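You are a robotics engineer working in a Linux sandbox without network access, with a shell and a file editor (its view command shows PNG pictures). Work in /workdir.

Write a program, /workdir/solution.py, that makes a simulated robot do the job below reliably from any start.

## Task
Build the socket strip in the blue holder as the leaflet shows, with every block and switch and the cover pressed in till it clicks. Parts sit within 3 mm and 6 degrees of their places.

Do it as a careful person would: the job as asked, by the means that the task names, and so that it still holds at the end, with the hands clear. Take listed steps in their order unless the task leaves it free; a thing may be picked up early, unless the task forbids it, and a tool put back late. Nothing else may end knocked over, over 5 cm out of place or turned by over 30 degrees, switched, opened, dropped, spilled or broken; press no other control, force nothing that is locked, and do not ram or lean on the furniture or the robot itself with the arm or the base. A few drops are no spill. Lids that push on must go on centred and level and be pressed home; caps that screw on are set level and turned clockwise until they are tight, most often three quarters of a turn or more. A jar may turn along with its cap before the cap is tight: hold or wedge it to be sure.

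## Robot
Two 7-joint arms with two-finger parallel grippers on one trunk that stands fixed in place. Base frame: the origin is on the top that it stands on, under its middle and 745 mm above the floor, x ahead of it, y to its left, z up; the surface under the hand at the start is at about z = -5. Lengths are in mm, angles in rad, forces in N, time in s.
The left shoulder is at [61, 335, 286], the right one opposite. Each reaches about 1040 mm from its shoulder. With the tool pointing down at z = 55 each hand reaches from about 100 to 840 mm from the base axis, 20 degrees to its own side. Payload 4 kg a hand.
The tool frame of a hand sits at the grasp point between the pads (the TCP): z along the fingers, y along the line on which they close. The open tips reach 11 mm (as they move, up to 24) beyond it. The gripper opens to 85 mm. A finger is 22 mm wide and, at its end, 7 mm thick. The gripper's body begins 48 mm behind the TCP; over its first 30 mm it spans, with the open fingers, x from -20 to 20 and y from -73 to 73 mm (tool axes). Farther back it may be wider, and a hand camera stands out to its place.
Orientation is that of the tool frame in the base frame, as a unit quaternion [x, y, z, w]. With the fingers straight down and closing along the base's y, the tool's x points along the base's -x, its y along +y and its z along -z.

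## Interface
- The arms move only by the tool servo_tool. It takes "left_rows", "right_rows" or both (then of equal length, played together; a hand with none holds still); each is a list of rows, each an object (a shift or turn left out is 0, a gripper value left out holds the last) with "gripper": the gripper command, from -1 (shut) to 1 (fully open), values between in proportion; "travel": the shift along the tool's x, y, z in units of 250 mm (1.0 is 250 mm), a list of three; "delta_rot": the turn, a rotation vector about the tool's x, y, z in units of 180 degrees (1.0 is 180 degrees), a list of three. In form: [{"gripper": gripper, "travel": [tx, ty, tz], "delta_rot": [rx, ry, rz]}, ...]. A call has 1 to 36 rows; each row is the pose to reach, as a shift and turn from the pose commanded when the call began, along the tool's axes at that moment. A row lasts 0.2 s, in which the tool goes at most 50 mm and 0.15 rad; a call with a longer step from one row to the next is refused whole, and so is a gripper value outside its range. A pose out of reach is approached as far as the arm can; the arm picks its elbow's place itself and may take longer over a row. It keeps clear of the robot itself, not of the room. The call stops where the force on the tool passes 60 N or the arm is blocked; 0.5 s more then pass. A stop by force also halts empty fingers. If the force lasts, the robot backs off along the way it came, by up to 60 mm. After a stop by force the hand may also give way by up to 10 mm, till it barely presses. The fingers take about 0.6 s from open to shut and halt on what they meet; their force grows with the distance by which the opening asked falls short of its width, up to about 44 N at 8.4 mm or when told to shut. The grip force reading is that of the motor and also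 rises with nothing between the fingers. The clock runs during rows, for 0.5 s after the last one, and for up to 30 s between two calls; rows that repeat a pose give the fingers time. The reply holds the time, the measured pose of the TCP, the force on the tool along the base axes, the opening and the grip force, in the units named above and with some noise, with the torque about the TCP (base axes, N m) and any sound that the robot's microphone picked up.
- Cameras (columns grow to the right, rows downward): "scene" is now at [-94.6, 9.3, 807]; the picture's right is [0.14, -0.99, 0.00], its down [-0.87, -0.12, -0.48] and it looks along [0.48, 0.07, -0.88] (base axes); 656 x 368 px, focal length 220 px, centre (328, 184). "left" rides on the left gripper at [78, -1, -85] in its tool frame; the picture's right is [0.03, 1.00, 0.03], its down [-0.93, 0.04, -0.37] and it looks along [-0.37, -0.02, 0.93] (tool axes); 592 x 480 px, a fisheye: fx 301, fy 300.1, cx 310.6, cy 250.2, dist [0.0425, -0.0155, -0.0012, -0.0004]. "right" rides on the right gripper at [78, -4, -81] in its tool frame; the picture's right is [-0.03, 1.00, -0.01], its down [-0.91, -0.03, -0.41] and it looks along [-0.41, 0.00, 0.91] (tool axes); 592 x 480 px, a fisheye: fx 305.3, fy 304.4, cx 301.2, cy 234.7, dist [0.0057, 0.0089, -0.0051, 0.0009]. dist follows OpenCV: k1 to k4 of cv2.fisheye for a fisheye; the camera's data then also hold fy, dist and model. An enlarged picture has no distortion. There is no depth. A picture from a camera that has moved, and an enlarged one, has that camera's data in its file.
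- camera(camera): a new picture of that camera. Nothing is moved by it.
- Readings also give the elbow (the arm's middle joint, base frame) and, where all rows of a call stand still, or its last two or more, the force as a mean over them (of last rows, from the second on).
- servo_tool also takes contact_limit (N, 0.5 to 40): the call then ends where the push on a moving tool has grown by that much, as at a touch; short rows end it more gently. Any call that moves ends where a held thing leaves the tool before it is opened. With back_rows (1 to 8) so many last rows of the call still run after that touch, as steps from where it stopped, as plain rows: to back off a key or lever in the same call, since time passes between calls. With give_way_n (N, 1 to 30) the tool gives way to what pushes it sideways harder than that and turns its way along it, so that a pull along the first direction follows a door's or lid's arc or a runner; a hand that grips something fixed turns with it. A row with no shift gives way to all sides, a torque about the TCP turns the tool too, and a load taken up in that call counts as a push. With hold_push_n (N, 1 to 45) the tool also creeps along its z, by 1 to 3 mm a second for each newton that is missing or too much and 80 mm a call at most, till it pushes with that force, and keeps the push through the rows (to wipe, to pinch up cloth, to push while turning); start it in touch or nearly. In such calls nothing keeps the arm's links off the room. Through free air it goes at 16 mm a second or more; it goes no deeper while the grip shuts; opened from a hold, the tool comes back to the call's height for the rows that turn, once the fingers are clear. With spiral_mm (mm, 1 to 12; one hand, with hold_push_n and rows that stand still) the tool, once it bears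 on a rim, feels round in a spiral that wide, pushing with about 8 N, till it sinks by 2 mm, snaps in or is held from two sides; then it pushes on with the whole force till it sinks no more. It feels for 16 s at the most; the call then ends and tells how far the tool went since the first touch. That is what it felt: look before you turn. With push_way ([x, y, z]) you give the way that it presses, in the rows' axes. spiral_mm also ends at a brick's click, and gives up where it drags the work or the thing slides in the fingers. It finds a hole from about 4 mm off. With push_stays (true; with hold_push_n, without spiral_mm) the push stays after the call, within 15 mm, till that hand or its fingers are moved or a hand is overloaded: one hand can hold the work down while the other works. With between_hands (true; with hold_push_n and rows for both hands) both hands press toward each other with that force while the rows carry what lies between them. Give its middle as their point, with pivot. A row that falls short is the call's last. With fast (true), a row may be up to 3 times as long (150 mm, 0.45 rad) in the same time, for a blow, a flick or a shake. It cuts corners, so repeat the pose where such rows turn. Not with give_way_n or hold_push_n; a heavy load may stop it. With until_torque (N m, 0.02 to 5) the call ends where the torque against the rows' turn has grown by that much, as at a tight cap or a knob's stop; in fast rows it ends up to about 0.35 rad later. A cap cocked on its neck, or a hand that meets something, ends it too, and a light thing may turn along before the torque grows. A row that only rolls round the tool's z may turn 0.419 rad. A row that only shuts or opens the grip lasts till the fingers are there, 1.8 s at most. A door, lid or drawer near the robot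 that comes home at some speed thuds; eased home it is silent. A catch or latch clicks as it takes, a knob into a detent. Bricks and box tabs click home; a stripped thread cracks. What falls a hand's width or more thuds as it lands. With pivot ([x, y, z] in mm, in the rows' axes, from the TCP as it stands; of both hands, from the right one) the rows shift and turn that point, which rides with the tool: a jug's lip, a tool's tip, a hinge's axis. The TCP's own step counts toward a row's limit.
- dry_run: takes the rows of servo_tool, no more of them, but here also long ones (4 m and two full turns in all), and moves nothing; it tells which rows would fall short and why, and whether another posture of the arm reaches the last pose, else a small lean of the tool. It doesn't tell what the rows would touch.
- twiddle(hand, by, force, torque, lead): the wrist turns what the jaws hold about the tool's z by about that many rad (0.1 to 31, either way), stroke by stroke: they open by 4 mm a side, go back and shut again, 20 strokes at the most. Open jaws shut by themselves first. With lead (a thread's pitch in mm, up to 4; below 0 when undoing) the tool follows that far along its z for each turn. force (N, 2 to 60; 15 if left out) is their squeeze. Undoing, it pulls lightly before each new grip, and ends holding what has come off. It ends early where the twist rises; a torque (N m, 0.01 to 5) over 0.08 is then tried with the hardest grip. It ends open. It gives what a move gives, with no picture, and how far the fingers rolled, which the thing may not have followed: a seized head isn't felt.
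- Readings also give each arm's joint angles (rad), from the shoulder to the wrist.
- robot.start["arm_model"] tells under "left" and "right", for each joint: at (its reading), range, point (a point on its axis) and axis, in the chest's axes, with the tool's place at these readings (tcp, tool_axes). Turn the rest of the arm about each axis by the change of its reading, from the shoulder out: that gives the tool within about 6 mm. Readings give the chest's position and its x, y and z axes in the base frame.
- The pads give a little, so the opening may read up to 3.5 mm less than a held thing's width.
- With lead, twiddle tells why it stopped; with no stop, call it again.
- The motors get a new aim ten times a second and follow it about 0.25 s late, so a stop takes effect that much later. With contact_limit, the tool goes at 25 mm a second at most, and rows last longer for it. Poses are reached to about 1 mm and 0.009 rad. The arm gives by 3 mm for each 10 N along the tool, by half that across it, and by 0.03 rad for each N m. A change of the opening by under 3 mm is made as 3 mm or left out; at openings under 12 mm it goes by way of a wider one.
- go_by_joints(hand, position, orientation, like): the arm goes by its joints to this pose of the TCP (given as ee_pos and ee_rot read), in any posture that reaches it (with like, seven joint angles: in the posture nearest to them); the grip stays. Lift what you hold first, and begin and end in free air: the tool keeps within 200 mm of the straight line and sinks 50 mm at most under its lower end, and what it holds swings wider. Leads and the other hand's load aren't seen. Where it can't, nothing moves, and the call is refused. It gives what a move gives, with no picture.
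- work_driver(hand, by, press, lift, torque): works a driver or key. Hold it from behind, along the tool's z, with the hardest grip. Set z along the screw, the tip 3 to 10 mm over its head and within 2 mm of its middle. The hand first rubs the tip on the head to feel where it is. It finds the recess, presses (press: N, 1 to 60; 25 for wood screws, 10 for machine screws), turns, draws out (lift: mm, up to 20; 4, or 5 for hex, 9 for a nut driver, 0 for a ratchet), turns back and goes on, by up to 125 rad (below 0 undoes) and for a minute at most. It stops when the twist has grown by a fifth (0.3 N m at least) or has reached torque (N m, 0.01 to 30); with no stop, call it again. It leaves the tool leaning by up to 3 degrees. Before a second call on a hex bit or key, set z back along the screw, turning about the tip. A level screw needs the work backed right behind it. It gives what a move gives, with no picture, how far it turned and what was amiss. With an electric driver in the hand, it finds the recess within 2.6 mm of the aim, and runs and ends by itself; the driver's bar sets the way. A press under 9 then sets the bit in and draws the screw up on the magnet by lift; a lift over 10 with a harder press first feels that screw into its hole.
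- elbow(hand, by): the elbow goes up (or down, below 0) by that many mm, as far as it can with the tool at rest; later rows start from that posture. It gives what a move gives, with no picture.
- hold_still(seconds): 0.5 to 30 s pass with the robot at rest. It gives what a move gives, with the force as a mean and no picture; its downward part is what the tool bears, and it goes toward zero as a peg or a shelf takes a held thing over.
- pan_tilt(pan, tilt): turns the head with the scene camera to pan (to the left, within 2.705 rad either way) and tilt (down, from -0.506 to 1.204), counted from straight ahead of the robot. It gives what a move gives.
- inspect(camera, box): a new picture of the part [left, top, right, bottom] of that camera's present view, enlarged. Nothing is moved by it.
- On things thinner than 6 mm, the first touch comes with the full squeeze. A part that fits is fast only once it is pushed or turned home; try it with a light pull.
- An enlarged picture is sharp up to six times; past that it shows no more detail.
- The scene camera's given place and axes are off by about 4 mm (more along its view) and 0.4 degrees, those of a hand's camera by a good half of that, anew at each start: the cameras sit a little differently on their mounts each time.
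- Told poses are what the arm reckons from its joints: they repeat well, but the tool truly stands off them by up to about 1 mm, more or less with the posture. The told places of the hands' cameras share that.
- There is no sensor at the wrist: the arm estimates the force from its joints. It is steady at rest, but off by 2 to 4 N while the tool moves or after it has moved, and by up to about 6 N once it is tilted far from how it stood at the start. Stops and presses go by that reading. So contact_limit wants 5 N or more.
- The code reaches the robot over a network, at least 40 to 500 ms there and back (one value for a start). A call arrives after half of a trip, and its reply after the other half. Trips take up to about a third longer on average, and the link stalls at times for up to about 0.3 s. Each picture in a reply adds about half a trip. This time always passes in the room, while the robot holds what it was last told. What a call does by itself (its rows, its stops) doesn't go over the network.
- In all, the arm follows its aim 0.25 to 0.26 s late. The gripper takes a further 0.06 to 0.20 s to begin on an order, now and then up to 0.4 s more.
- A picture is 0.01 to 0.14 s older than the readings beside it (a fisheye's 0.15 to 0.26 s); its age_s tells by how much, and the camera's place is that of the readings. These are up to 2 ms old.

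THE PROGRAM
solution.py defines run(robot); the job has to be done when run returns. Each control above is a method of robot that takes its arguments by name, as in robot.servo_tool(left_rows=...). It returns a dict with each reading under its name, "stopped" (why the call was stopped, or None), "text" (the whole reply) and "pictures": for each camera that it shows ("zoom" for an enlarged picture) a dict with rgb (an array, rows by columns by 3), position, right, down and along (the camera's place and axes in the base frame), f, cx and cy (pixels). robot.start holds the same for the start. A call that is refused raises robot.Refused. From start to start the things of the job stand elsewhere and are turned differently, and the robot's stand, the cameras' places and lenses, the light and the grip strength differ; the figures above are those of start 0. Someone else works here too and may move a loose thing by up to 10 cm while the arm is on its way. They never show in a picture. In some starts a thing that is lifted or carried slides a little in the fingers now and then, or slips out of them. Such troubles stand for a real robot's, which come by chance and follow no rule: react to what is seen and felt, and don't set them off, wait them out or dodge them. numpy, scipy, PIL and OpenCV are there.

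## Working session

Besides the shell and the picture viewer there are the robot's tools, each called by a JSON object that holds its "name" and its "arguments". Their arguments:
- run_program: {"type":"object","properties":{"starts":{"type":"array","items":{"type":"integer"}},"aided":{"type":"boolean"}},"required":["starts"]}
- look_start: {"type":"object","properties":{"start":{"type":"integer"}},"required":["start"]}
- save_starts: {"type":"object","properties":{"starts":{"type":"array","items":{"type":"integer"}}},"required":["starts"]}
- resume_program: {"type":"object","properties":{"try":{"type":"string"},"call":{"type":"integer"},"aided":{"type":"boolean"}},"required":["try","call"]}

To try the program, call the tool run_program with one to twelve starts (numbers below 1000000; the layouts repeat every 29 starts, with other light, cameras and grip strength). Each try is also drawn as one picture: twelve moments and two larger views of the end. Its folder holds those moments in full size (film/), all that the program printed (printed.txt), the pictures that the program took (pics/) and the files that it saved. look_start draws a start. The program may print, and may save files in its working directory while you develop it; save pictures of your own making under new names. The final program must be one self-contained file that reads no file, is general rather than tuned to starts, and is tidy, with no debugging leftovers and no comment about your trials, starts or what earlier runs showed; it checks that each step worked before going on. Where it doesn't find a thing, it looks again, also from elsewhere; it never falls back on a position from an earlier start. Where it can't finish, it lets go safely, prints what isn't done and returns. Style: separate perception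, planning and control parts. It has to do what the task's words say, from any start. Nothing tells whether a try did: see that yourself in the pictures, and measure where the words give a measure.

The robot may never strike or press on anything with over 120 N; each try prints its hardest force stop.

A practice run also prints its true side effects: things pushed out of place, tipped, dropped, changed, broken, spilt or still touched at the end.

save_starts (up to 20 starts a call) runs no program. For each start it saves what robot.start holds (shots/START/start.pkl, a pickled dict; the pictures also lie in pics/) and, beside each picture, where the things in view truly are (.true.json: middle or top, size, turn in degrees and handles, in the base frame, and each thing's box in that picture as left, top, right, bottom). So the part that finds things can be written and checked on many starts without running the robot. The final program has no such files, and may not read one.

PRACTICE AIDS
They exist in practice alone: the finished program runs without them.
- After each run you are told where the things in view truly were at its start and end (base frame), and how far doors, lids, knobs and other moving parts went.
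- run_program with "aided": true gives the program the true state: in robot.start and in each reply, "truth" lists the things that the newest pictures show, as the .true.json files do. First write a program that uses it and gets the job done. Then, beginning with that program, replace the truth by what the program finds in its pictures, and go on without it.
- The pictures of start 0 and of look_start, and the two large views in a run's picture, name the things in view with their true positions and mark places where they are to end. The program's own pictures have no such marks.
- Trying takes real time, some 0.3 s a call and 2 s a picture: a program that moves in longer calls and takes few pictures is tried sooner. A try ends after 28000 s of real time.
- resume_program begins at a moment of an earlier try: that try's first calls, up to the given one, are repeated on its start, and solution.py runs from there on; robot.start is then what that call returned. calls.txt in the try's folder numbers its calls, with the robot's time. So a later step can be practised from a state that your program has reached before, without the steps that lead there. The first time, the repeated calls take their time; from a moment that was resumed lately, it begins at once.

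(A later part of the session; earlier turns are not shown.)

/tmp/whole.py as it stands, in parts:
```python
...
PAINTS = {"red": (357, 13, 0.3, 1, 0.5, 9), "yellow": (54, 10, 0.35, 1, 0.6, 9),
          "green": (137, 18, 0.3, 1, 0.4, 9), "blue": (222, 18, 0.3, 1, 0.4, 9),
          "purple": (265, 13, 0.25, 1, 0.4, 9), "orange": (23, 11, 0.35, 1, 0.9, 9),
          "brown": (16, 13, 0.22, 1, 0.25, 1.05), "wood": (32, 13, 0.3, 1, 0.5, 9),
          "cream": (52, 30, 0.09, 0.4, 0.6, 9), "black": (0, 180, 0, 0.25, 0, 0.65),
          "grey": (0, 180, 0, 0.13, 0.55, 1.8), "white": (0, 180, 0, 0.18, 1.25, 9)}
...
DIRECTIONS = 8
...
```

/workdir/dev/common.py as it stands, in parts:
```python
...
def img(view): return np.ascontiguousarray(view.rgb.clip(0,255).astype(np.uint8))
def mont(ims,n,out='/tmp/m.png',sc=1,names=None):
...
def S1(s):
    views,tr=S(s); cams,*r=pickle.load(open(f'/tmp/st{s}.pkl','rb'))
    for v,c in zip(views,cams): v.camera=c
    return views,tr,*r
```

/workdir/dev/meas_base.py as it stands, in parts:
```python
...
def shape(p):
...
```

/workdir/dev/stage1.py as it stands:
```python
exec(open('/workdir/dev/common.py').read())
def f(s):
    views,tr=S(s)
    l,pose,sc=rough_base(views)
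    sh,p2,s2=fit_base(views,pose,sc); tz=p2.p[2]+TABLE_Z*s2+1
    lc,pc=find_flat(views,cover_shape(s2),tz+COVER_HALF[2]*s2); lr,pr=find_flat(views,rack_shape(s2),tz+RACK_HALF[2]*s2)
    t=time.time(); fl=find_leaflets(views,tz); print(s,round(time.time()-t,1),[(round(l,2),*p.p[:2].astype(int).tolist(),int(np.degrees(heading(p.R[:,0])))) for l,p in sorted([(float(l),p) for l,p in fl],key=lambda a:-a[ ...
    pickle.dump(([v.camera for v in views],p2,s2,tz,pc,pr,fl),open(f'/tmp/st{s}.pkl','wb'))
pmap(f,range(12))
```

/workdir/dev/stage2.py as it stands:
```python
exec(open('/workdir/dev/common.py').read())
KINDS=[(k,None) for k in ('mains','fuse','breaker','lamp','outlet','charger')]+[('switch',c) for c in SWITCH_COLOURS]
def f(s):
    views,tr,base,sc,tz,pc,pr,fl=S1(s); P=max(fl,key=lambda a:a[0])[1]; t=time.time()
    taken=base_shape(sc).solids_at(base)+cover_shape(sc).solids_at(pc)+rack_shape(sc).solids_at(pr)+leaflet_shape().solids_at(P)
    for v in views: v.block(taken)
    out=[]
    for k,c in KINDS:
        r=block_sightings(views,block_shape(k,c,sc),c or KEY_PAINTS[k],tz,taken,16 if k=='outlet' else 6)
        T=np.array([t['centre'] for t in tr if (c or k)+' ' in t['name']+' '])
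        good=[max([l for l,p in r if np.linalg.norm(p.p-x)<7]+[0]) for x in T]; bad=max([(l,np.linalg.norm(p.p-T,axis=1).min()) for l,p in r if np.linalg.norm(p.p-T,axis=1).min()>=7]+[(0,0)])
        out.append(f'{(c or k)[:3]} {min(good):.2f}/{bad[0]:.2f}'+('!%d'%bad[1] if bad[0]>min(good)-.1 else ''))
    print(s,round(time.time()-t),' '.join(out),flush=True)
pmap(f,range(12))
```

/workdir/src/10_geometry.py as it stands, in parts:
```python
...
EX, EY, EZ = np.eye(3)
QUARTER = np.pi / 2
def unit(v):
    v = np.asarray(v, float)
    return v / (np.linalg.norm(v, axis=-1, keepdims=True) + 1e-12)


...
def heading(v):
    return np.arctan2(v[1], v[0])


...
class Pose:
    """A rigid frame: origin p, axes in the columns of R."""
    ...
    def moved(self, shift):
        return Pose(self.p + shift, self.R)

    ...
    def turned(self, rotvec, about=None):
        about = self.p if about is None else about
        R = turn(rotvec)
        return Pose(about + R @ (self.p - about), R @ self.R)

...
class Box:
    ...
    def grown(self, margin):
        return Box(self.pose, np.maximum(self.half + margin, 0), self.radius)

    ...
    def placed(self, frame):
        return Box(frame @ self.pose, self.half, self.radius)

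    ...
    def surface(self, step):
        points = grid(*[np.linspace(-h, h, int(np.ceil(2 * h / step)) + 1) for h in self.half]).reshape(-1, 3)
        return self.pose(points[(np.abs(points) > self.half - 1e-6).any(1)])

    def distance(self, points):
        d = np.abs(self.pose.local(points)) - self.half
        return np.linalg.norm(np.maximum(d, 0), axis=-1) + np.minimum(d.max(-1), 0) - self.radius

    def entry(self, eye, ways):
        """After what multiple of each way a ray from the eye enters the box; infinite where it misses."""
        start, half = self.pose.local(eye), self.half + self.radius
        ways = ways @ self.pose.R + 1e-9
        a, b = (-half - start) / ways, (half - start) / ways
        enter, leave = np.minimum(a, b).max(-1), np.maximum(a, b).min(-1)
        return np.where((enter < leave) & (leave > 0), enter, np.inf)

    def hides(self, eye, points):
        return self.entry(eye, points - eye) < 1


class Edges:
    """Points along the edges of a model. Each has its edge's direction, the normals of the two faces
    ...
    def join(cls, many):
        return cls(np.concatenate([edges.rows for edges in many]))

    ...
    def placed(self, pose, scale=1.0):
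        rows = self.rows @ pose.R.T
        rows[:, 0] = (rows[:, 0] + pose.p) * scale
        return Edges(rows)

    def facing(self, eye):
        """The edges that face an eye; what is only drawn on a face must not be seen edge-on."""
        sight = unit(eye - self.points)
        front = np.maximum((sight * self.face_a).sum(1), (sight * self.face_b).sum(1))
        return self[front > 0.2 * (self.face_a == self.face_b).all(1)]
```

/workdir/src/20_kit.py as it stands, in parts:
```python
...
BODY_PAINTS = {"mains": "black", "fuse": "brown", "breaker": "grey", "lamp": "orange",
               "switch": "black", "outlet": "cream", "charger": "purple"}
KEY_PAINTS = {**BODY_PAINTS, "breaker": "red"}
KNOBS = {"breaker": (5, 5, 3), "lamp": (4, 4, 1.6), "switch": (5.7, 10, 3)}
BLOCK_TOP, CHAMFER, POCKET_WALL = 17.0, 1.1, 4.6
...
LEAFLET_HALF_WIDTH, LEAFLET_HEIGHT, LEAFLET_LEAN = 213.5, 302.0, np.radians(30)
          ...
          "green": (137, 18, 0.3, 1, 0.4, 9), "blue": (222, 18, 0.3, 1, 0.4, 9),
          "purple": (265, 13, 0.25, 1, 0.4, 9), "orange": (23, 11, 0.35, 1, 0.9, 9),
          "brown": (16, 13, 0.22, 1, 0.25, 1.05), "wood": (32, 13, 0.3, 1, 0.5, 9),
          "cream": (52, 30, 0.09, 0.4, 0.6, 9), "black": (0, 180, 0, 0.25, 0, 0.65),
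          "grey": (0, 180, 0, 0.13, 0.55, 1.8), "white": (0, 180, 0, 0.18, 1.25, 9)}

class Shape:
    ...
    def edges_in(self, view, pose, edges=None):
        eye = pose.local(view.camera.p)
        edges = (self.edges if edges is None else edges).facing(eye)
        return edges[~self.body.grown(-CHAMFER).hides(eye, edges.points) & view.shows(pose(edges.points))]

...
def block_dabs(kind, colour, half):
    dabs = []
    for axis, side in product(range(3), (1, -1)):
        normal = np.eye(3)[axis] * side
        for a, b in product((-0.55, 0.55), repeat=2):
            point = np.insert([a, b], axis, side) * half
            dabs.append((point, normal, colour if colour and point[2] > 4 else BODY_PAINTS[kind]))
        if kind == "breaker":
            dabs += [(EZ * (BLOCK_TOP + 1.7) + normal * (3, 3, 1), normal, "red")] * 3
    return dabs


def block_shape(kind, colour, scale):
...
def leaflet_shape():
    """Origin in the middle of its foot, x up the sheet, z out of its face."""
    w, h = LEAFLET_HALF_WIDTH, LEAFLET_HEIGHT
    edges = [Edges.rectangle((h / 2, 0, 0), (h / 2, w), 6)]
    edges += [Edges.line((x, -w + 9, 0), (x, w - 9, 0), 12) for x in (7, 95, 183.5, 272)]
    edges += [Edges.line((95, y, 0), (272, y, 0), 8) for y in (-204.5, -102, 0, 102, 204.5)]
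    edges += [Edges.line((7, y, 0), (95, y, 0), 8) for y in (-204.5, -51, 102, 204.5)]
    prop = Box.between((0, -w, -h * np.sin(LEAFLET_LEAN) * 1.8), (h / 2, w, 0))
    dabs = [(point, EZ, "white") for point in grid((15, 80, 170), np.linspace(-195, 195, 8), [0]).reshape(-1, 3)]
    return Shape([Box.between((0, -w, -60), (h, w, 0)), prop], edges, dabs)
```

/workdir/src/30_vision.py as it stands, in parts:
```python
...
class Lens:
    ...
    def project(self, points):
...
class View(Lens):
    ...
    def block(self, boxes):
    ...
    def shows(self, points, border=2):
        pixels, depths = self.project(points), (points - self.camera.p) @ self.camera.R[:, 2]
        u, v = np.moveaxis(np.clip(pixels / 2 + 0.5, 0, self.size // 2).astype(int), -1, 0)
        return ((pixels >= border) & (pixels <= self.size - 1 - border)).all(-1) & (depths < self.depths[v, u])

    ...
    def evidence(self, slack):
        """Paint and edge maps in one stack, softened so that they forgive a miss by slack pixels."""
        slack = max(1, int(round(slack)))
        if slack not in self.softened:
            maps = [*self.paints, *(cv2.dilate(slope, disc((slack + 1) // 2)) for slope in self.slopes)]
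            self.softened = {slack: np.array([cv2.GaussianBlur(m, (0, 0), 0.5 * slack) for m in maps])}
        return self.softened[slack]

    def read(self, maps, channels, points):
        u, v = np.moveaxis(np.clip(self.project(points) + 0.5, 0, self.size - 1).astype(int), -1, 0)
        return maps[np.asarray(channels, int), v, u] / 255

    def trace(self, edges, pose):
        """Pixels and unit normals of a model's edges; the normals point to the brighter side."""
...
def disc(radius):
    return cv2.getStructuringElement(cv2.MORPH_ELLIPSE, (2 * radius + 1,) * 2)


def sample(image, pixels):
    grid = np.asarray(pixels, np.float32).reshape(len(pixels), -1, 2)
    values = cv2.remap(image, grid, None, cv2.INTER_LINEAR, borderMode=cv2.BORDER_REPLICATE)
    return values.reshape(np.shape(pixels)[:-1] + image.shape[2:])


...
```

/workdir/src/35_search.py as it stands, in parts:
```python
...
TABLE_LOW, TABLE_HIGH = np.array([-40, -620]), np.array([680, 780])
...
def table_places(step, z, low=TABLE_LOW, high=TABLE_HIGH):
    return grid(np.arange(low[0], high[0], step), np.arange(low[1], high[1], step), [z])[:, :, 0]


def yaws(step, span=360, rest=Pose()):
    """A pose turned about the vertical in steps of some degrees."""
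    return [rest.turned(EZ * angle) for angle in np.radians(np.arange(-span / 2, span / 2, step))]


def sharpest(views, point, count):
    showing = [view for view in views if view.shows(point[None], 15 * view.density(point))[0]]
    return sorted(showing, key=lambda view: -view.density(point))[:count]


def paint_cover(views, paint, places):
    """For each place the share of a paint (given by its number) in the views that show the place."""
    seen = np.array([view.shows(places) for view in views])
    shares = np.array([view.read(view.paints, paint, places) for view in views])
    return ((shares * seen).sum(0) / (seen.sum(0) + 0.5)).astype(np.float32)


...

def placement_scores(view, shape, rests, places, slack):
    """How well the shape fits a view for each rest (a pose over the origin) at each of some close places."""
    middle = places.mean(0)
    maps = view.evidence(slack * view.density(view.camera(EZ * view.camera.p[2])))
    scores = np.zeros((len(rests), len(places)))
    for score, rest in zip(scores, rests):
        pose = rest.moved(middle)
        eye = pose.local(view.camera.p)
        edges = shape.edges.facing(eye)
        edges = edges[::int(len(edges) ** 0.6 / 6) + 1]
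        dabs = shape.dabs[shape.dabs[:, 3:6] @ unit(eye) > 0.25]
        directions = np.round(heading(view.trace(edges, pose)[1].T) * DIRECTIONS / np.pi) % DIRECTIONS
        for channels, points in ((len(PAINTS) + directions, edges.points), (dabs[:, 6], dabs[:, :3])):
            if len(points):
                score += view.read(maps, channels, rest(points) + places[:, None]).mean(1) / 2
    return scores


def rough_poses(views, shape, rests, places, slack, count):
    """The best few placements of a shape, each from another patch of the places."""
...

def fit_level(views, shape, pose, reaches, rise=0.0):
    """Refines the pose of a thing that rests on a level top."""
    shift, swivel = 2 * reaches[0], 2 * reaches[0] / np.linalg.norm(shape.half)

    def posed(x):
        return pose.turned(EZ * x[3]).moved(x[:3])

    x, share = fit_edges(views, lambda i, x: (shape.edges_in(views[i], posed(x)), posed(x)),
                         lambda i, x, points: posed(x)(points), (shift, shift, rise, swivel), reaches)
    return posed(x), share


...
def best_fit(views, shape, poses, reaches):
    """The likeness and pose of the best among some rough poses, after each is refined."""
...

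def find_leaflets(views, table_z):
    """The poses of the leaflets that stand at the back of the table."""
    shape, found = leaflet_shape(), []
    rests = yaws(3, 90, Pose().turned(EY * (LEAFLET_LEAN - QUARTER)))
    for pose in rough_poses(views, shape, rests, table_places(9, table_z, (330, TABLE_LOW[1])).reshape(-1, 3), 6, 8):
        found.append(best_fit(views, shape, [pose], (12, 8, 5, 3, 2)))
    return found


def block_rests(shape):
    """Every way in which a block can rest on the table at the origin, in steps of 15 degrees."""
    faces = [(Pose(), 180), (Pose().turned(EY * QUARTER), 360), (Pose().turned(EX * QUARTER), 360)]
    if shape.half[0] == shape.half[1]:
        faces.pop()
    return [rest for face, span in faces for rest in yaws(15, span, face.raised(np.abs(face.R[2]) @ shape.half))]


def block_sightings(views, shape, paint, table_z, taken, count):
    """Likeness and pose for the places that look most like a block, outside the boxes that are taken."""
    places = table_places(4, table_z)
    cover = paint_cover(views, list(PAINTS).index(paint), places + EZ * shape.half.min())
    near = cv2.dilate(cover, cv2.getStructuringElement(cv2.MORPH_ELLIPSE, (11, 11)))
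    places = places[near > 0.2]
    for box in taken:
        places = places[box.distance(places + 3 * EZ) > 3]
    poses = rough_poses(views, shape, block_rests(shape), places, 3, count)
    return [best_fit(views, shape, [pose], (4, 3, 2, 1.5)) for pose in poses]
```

View /tmp/m.png

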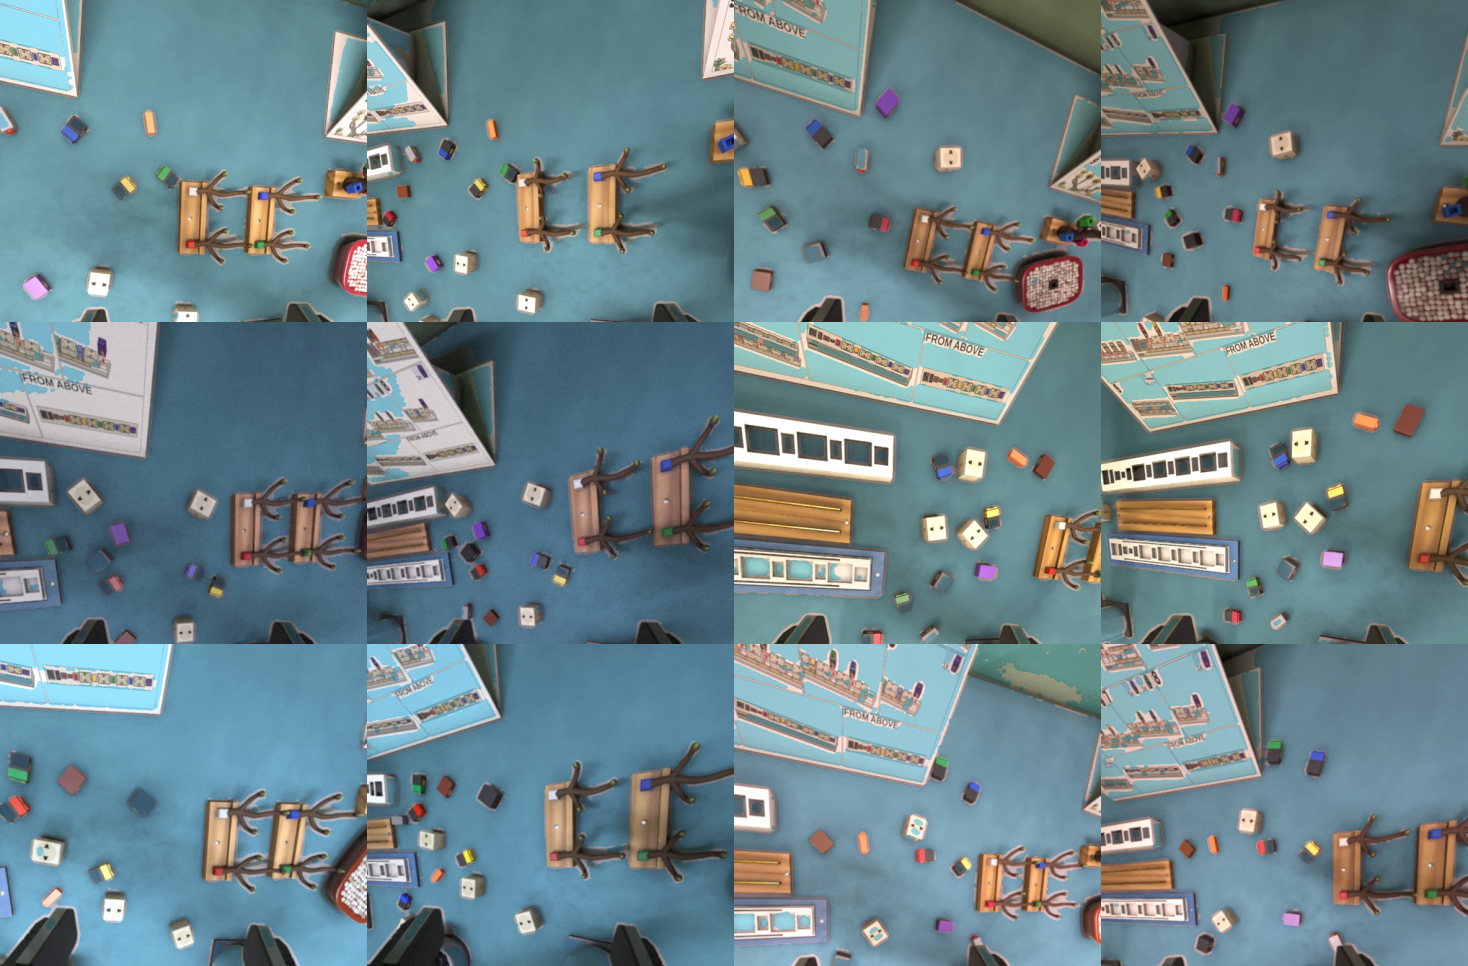

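```bash
cd /workdir && python - <<'E'
p='src/35_search.py'; s=open(p).read()
a=s.index("def block_sightings")
s=s[:a]+'''def bare_cover(views, places):
    """For each place on the table 1 where a view shows it bare, 0 where none does, a half where none shows it."""
    seen = np.array([view.shows(places) for view in views])
    bare = np.array([view.read(view.bare, 0, places) for view in views])
    return np.where(seen.any(0), (bare * seen).max(0), 0.5)


def standing_free(views, shape, pose):
    """The share of the table close round a block that is bare."""
    up = np.abs(pose.R[2]) > 0.7
    ring = shape.body.grown(np.where(up, -99, 7)).placed(pose).surface(5)
    ring = ring[shape.body.placed(pose).distance(ring) > 6]
    return bare_cover(views, ring - EZ * shape.half[up]).mean()


def block_sightings(views, shape, paint, places, count):
    """Likeness and pose for those of the places (4 mm apart) that look most like a block."""
    cover = paint_cover(views, list(PAINTS).index(paint), places + EZ * shape.half.min())
    open_table = cv2.blur(bare_cover(views, places), (25, 25))
    likely = places[(cv2.dilate(cover, disc(5)) > 0.15) & (open_table > 0.55)]
    fits = [best_fit(views, shape, [pose], (4, 3, 2, 1.5))
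            for pose in rough_poses(views, shape, block_rests(shape), likely, 3, count)]
    return [(score * standing_free(views, shape, pose), pose) for score, pose in fits]


'''
open(p,'w').write(s)
E
sed -i 's/c or KEY_PAINTS\[k\],tz,taken,16/c or KEY_PAINTS[k],table_places(4,tz),16/; s/<7\]/<9]/; s/>=7\]/>=9]/' dev/stage2.py; python dev/stage1.py | cut -c1-60; python dev/stage2.py
```

```text
1 4.4 [(0.69, 521, -587, 0), (0.57, 457, 252, 14), (0.51, 56
0 4.5 [(0.66, 541, 209, -5), (0.64, 541, 211, -6), (0.41, 55
3 4.1 [(0.53, 542, 182, -4), (0.42, 545, 228, -4), (0.42, 55
2 4.6 [(0.47, 522, 158, -4), (0.3, 526, 216, -4), (0.27, 404
4 4.3 [(0.66, 489, 119, -2), (0.64, 488, 120, -2), (0.5, 489
5 4.1 [(0.61, 536, -81, 0), (0.56, 536, -72, 0), (0.39, 413,
6 3.8 [(0.63, 466, 79, 7), (0.52, 467, 71, 7), (0.32, 350, 2
7 4.6 [(0.81, 530, 3, -4), (0.79, 530, 0, -4), (0.48, 536, 7
8 4.8 [(0.57, 506, 88, -6), (0.34, 512, 147, -5), (0.34, 500
9 4.7 [(0.49, 538, 36, 1), (0.26, 393, 134, 0), (0.25, 396, 
10 4.4 [(0.55, 526, 111, -3), (0.32, 528, 143, -3), (0.3, 53
11 4.2 [(0.5, 539, -19, -5), (0.3, 431, 213, -3), (0.3, 430,
0 39 mai 0.92/0.23 fus 0.92/0.21 bre 0.79/0.47 lam 0.85/0.33 out 0.00/0.27!666 cha 0.87/0.28 red 0.91/0.24 yel 0.93/0.52 gre 0.73/0.17 blu 0.93/0.28
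1 57 mai 0.00/0.38!693 fus 0.00/0.25!541 bre 0.82/0.38 lam 0.00/0.13!237 out 0.81/0.38 cha 0.85/0.18 red 0.92/0.34 yel 0.84/0.58 gre 0.87/0.23 blu 0.91/0.35
2 40 mai 0.84/0.24 fus 0.78/0.34 bre 0.75/0.30 lam 0.60/0.29 out 0.68/0.33 cha 0.94/0.15 red 0.94/0.33 yel 0.91/0.26 gre 0.92/0.22 blu 0.92/0.30
3 36 mai 0.80/0.26 fus 0.82/0.26 bre 0.87/0.31 lam 0.75/0.31 out 0.68/0.24 cha 0.92/0.31 red 0.89/0.34 yel 0.94/0.57 gre 0.90/0.22 blu 0.93/0.26
4 36 mai 0.74/0.31 fus 0.00/0.19!438 bre 0.84/0.44 lam 0.64/0.28 out 0.81/0.29 cha 0.84/0.09 red 0.91/0.50 yel 0.89/0.54 gre 0.90/0.37 blu 0.93/0.29
5 27 mai 0.73/0.28 fus 0.85/0.29 bre 0.81/0.37 lam 0.89/0.14 out 0.49/0.30 cha 0.93/0.23 red 0.92/0.45 yel 0.67/0.49 gre 0.89/0.47 blu 0.77/0.26
6 36 mai 0.66/0.26 fus 0.65/0.21 bre 0.63/0.41 lam 0.65/0.23 out 0.65/0.43 cha 0.81/0.14 red 0.63/0.35 yel 0.82/0.42 gre 0.78/0.20 blu 0.72/0.30
7 31 mai 0.82/0.30 fus 0.87/0.35 bre 0.88/0.36 lam 0.75/0.20 out 0.85/0.27 cha 0.75/0.21 red 0.92/0.34 yel 0.89/0.61 gre 0.93/0.12 blu 0.92/0.27
8 35 mai 0.84/0.28 fus 0.83/0.30 bre 0.73/0.45 lam 0.77/0.22 out 0.91/0.17 cha 0.84/0.13 red 0.86/0.31 yel 0.87/0.56 gre 0.88/0.19 blu 0.88/0.27
9 38 mai 0.76/0.31 fus 0.87/0.30 bre 0.70/0.36 lam 0.69/0.22 out 0.79/0.34 cha 0.90/0.10 red 0.92/0.38 yel 0.94/0.65 gre 0.91/0.20 blu 0.94/0.26
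11 29 mai 0.81/0.27 fus 0.84/0.31 bre 0.78/0.43 lam 0.83/0.18 out 0.71/0.30 cha 0.87/0.26 red 0.96/0.20 yel 0.80/0.62 gre 0.62/0.20 blu 0.85/0.32
10 38 mai 0.76/0.23 fus 0.87/0.18 bre 0.75/0.32 lam 0.79/0.26 out 0.79/0.37 cha 0.89/0.12 red 0.94/0.30 yel 0.86/0.22 gre 0.94/0.24 blu 0.95/0.27
```

```bash
cd /workdir && python - <<'E'
p='src/35_search.py'; s=open(p).read()
a=s.index("def find_leaflets"); b=s.index("def block_rests")
s=s[:a]+'''def find_leaflet(views, base, table_z):
    """Likeness and pose of the leaflet that stands behind the base."""
    shape, rests = leaflet_shape(), yaws(3, 72, Pose().turned(EY * (LEAFLET_LEAN - QUARTER)))
    places = table_places(9, table_z, base.p + (120, -400, 0), base.p + (450, 400, 0)).reshape(-1, 3)
    return best_fit(views, shape, rough_poses(views, shape, rests, places, 6, 6), (12, 8, 5, 3, 2))


'''+s[b:]
open(p,'w').write(s)
p='src/20_kit.py'; s=open(p).read()
s=s.replace('''dabs = [(point, EZ, "white") for point in grid''','''dabs = [(point, EZ, "grey") for point in grid''')
open(p,'w').write(s)
E
sed -i 's/fl=find_leaflets(views,tz); print(s,/fl=[find_leaflet(views,p2,tz)]; print(s,round(l,2),round(lc,2),round(lr,2),/' dev/stage1.py; python dev/stage1.py
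cat > /tmp/a.py <<'E'
exec(open('/workdir/dev/common.py').read())
ims=[];names=[]
for s,k,xy in((0,'outlet',(68,111)),(1,'mains',(237,-13)),(1,'fuse',(171,-132)),(1,'lamp',(200,73)),(4,'fuse',(143,-50)),(5,'outlet',(339,-259))):
    views,tr,base,sc,tz,pc,pr,fl=S1(s); sh=block_shape(k,None,sc); pl=table_places(4,tz); i,j=((np.array(xy)-TABLE_LOW)/4).round().astype(int)
    cover=paint_cover(views,list(PAINTS).index(KEY_PAINTS[k]),pl+EZ*sh.half.min()); ot=cv2.blur(bare_cover(views,pl),(25,25)); p=np.array([*xy,tz+sh.half.min()*1.7])
    print(s,k,cv2.dilate(cover,disc(5))[i,j].round(2),ot[i,j].round(2),[(round(float(l),2),q.p[:2].astype(int).tolist()) for l,q in block_sightings(views,sh,KEY_PAINTS[k],pl,6)])
    for v in (sharpest(views,p,5)*3)[:5]:
        c=v.project(p); ims.append(cv2.getRectSubPix(img(v),(80,60),tuple(c.tolist()))); names.append(sample(np.dstack(v.tones),c[None])[0])
mont(ims,5,sc=3,names=names)
E
python /tmp/a.py
```

```text
1 0.86 0.93 0.97 2.0 [(0.81, 457, 252, 14)]
0 0.93 0.98 0.97 2.1 [(0.84, 541, 210, -5)]
3 0.83 0.95 0.96 1.8 [(0.89, 542, 186, -4)]
2 0.87 0.93 0.97 2.4 [(0.85, 522, 161, -4)]
4 0.87 0.92 0.97 2.2 [(0.84, 489, 119, -2)]
5 0.79 0.93 0.96 2.3 [(0.84, 536, -81, 0)]
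6 0.81 0.94 0.95 2.2 [(0.86, 466, 79, 7)]
7 0.94 0.91 0.97 2.5 [(0.89, 530, 3, -4)]
8 0.93 0.97 0.97 2.6 [(0.9, 506, 87, -5)]
9 0.9 0.93 0.96 2.4 [(0.85, 538, 36, 1)]
10 0.83 0.96 0.96 2.0 [(0.89, 526, 111, -3)]
11 0.84 0.94 0.97 2.1 [(0.83, 539, -20, -5)]
0 outlet 0.91 0.85 [(0.63, [148, -165]), (0.27, [543, 665]), (0.61, [69, 111]), (0.21, [272, -323]), (0.21, [275, -211]), (0.6, [69, 112])]
1 mains 0.8 1.0 [(0.27, [119, -350]), (0.37, [656, 571]), (0.22, [73, 5]), (0.29, [66, -397]), (0.38, [633, 556]), (0.0, [104, 368])]
1 fuse 0.83 0.9 [(0.19, [275, -147]), (0.22, [279, -157]), (0.23, [289, -296]), (0.07, [287, -280]), (0.03, [432, -454]), (0.1, [364, -137])]
1 lamp 0.85 0.94 [(0.12, [296, -140]), (0.13, [296, -144]), (0.12, [354, -271]), (0.0, [298, -267]), (0.12, [271, -128]), (0.22, [274, -271])]
4 fuse 0.83 0.9 [(0.0, [-40, -540]), (0.0, [-40, -580]), (0.1, [315, -299]), (0.08, [414, -294]), (0.19, [324, -449]), (0.11, [-41, -479])]
5 outlet 0.73 0.82 [(0.87, [362, 315]), (0.49, [456, -243]), (0.57, [344, -185]), (0.0, [676, -84]), (0.0, [676, -248]), (0.0, [676, -48])]
```

View /tmp/m.png

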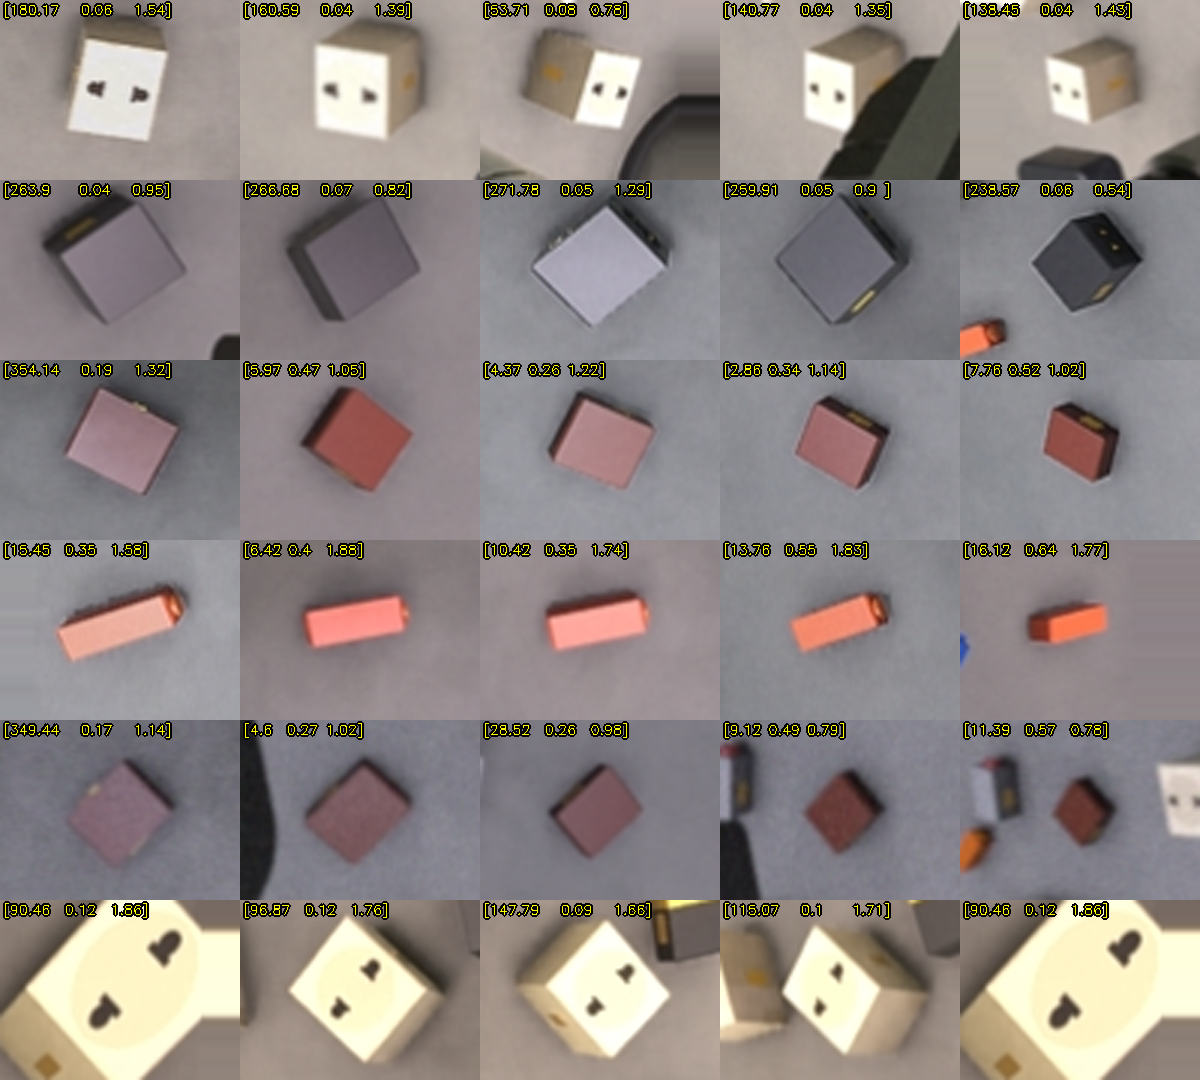

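```bash
cd /workdir && python - <<'E'
p='src/10_geometry.py'; s=open(p).read()
s=s.replace('''"""The edges that face an eye; what''','''"""Which points face an eye; what''').replace("return self[front > 0.2 * (self.face_a == self.face_b).all(1)]","return front > 0.2 * (self.face_a == self.face_b).all(1)")
open(p,'w').write(s)
p='src/20_kit.py'; s=open(p).read()
s=s.replace("""        edges = (self.edges if edges is None else edges).facing(eye)
        return edges[~self.body.grown(-CHAMFER).hides(eye, edges.points) & view.shows(pose(edges.points))]""","""        edges = self.edges if edges is None else edges
        hidden = self.body.grown(-CHAMFER).hides(eye, edges.points)
        return edges[edges.facing(eye) & ~hidden & view.shows(pose(edges.points))]""")
s=s.replace('''"orange": (23, 11, 0.35, 1, 0.9, 9)''','''"orange": (20, 13, 0.33, 1, 0.9, 9)''').replace('''"brown": (16, 13, 0.22, 1, 0.25, 1.05)''','''"brown": (11, 17, 0.18, 1, 0.25, 1.2)''').replace('''"white": (0, 180, 0, 0.18, 1.25, 9)''','''"white": (0, 180, 0, 0.24, 1.2, 9)''')
s=s.replace('''KEY_PAINTS = {**BODY_PAINTS, "breaker": "red"}''','''KEY_PAINTS = {**BODY_PAINTS, "breaker": "red", "outlet": "white"}''')
s=s.replace('''            dabs.append((point, normal, colour if colour and point[2] > 4 else BODY_PAINTS[kind]))
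''','''            paint = "white" if kind == "outlet" and normal[2] > 0 else BODY_PAINTS[kind]
            dabs.append((point, normal, colour if colour and point[2] > 4 else paint))
''')
open(p,'w').write(s)
p='src/35_search.py'; s=open(p).read()
a=s.index("def placement_scores"); b=s.index("def fit_level")
s=s[:a]+'''class Template:
    """Some edges and the dabs of a shape in each of several rests (poses over the origin)."""

    def __init__(self, shape, rests):
        edges = shape.edges[::len(shape.edges) // 120 + 1]
        self.count = len(rests)
        self.edges = Edges.join(edges.placed(rest) for rest in rests)
        self.dabs = np.concatenate([np.hstack([rest(shape.dabs[:, :3]), shape.dabs[:, 3:6] @ rest.R.T, shape.dabs[:, 6:]])
                                    for rest in rests])

    def scores(self, view, places, slack):
        """How well each rest fits a view at each of some places that lie close together."""
        middle = places.mean(0)
        eye = view.camera.p - middle
        maps = view.evidence(slack * view.f[0] / view.camera.p[2])
        edges, dabs = self.edges.facing(eye), self.dabs[:, 3:6] @ unit(eye) > 0.25
        directions = np.round(heading(view.trace(self.edges, Pose(middle))[1].T) * DIRECTIONS / np.pi) % DIRECTIONS
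        total = 0
        for shown, channels, points in ((edges, len(PAINTS) + directions, self.edges.points),
                                        (dabs, self.dabs[:, 6], self.dabs[:, :3])):
            weights = np.repeat(np.eye(self.count), len(shown) // self.count, 1)[:, shown]
            values = view.read(maps, channels[shown], points[shown] + places[:, None])
            total = total + weights @ values.T / np.maximum(weights.sum(1, keepdims=True), 1)
        return total / 2


def rough_poses(views, shape, rests, places, slack):
    """For each patch of the places the best placement of a shape, the best first."""
    template, found = Template(shape, rests), []
    while len(places):
        close = np.abs(places - places[0] - 30 * EX).max(1) < 36
        patch, places = places[close], places[~close]
        chosen = sharpest(views, patch.mean(0), 3)
        if chosen:
            scores = np.mean([template.scores(view, patch, slack) for view in chosen], 0)
            rest, place = np.unravel_index(scores.argmax(), scores.shape)
            found.append((scores.max(), rests[rest].moved(patch[place])))
    return [pose for _, pose in sorted(found, key=lambda entry: -entry[0])]


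'''+s[b:]
s=s.replace("rough_poses(views, shape, rests, places, 6, 6)","rough_poses(views, shape, rests, places, 6)[:6]")
a=s.index("def block_sightings")
s=s[:a]+'''def island_map(views, places):
    """Which of the places (4 mm apart) have something small on them, with bare table round it."""
    bare = bare_cover(views, places).astype(np.float32)
    rings = [disc(radius) - np.pad(disc(radius - 1), 1) for radius in (6, 7, 9)]
    free = np.max([cv2.filter2D(bare, -1, ring / ring.sum()) for ring in rings], 0)
    return (free > 0.6) & (cv2.blur(np.float32(bare == 0), (9, 9)) > 0.06)


def block_sightings(views, shape, paint, places, islands):
    """Likeness and pose for each of the places that may show a certain block."""
    cover = paint_cover(views, list(PAINTS).index(paint), places + EZ * 1.5 * shape.half.min())
    likely = places[islands & (cv2.dilate(cover, disc(5)) > 0.15)]
    fits = [best_fit(views, shape, [pose], (4, 3, 2, 1.5))
            for pose in rough_poses(views, shape, block_rests(shape), likely, 3)
            if standing_free(views, shape, pose) > 0.55]
    return [(score * standing_free(views, shape, pose), pose) for score, pose in fits]


'''
open(p,'w').write(s)
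E
sed -i 's/c or KEY_PAINTS\[k\],table_places(4,tz),.*/c or KEY_PAINTS[k],pl,isl)/; s/    out=\[\]/    out=[]; pl=table_places(4,tz); isl=island_map(views,pl)/' dev/stage2.py; python dev/stage2.py
```

```text
0 26 mai 0.93/0.43 fus 0.93/0.34 bre 0.79/0.47 lam 0.84/0.40 out 0.90/0.31 cha 0.85/0.10 red 0.91/0.33 yel 0.93/0.44 gre 0.73/0.20 blu 0.93/0.31
1 28 mai 0.00/0.41!177 fus 0.78/0.33 bre 0.00/0.43!320 lam 0.84/0.33 out 0.79/0.49 cha 0.90/0.14 red 0.92/0.34 yel 0.82/0.31 gre 0.85/0.22 blu 0.91/0.30
3 25 mai 0.00/0.45!150 fus 0.84/0.36 bre 0.87/0.43 lam 0.75/0.28 out 0.68/0.34 cha 0.92/0.25 red 0.89/0.32 yel 0.94/0.57 gre 0.90/0.19 blu 0.93/0.27
2 27 mai 0.84/0.44 fus 0.83/0.48 bre 0.75/0.34 lam 0.60/0.32 out 0.68/0.30 cha 0.94/0.15 red 0.94/0.35 yel 0.91/0.31 gre 0.92/0.21 blu 0.92/0.30
5 20 mai 0.66/0.38 fus 0.87/0.39 bre 0.81/0.37 lam 0.90/0.31 out 0.73/0.31 cha 0.93/0.00 red 0.92/0.45 yel 0.67/0.49 gre 0.89/0.11 blu 0.77/0.28
4 24 mai 0.00/0.40!230 fus 0.80/0.41 bre 0.84/0.60 lam 0.64/0.25 out 0.81/0.32 cha 0.84/0.10 red 0.91/0.50 yel 0.89/0.54 gre 0.90/0.25 blu 0.93/0.30
6 24 mai 0.60/0.39 fus 0.66/0.36 bre 0.62/0.43 lam 0.65/0.39 out 0.65/0.41 cha 0.82/0.26 red 0.73/0.35 yel 0.82/0.43 gre 0.78/0.39 blu 0.72/0.41
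7 22 mai 0.82/0.46 fus 0.88/0.36 bre 0.88/0.51 lam 0.79/0.42 out 0.86/0.33 cha 0.71/0.18 red 0.92/0.34 yel 0.89/0.61 gre 0.93/0.16 blu 0.92/0.29
8 24 mai 0.86/0.41 fus 0.83/0.45 bre 0.73/0.44 lam 0.77/0.34 out 0.91/0.33 cha 0.84/0.11 red 0.86/0.31 yel 0.87/0.56 gre 0.88/0.22 blu 0.88/0.33
9 26 mai 0.93/0.41 fus 0.90/0.41 bre 0.70/0.56 lam 0.69/0.35 out 0.79/0.34 cha 0.90/0.09 red 0.92/0.36 yel 0.94/0.65 gre 0.91/0.23 blu 0.94/0.28
11 20 mai 0.81/0.44 fus 0.87/0.41 bre 0.78/0.43 lam 0.83/0.30 out 0.71/0.26 cha 0.87/0.00 red 0.96/0.27 yel 0.80/0.62 gre 0.62/0.20 blu 0.85/0.35
10 28 mai 0.76/0.45 fus 0.87/0.39 bre 0.75/0.32 lam 0.85/0.36 out 0.88/0.39 cha 0.89/0.14 red 0.94/0.30 yel 0.86/0.27 gre 0.92/0.24 blu 0.95/0.31
```

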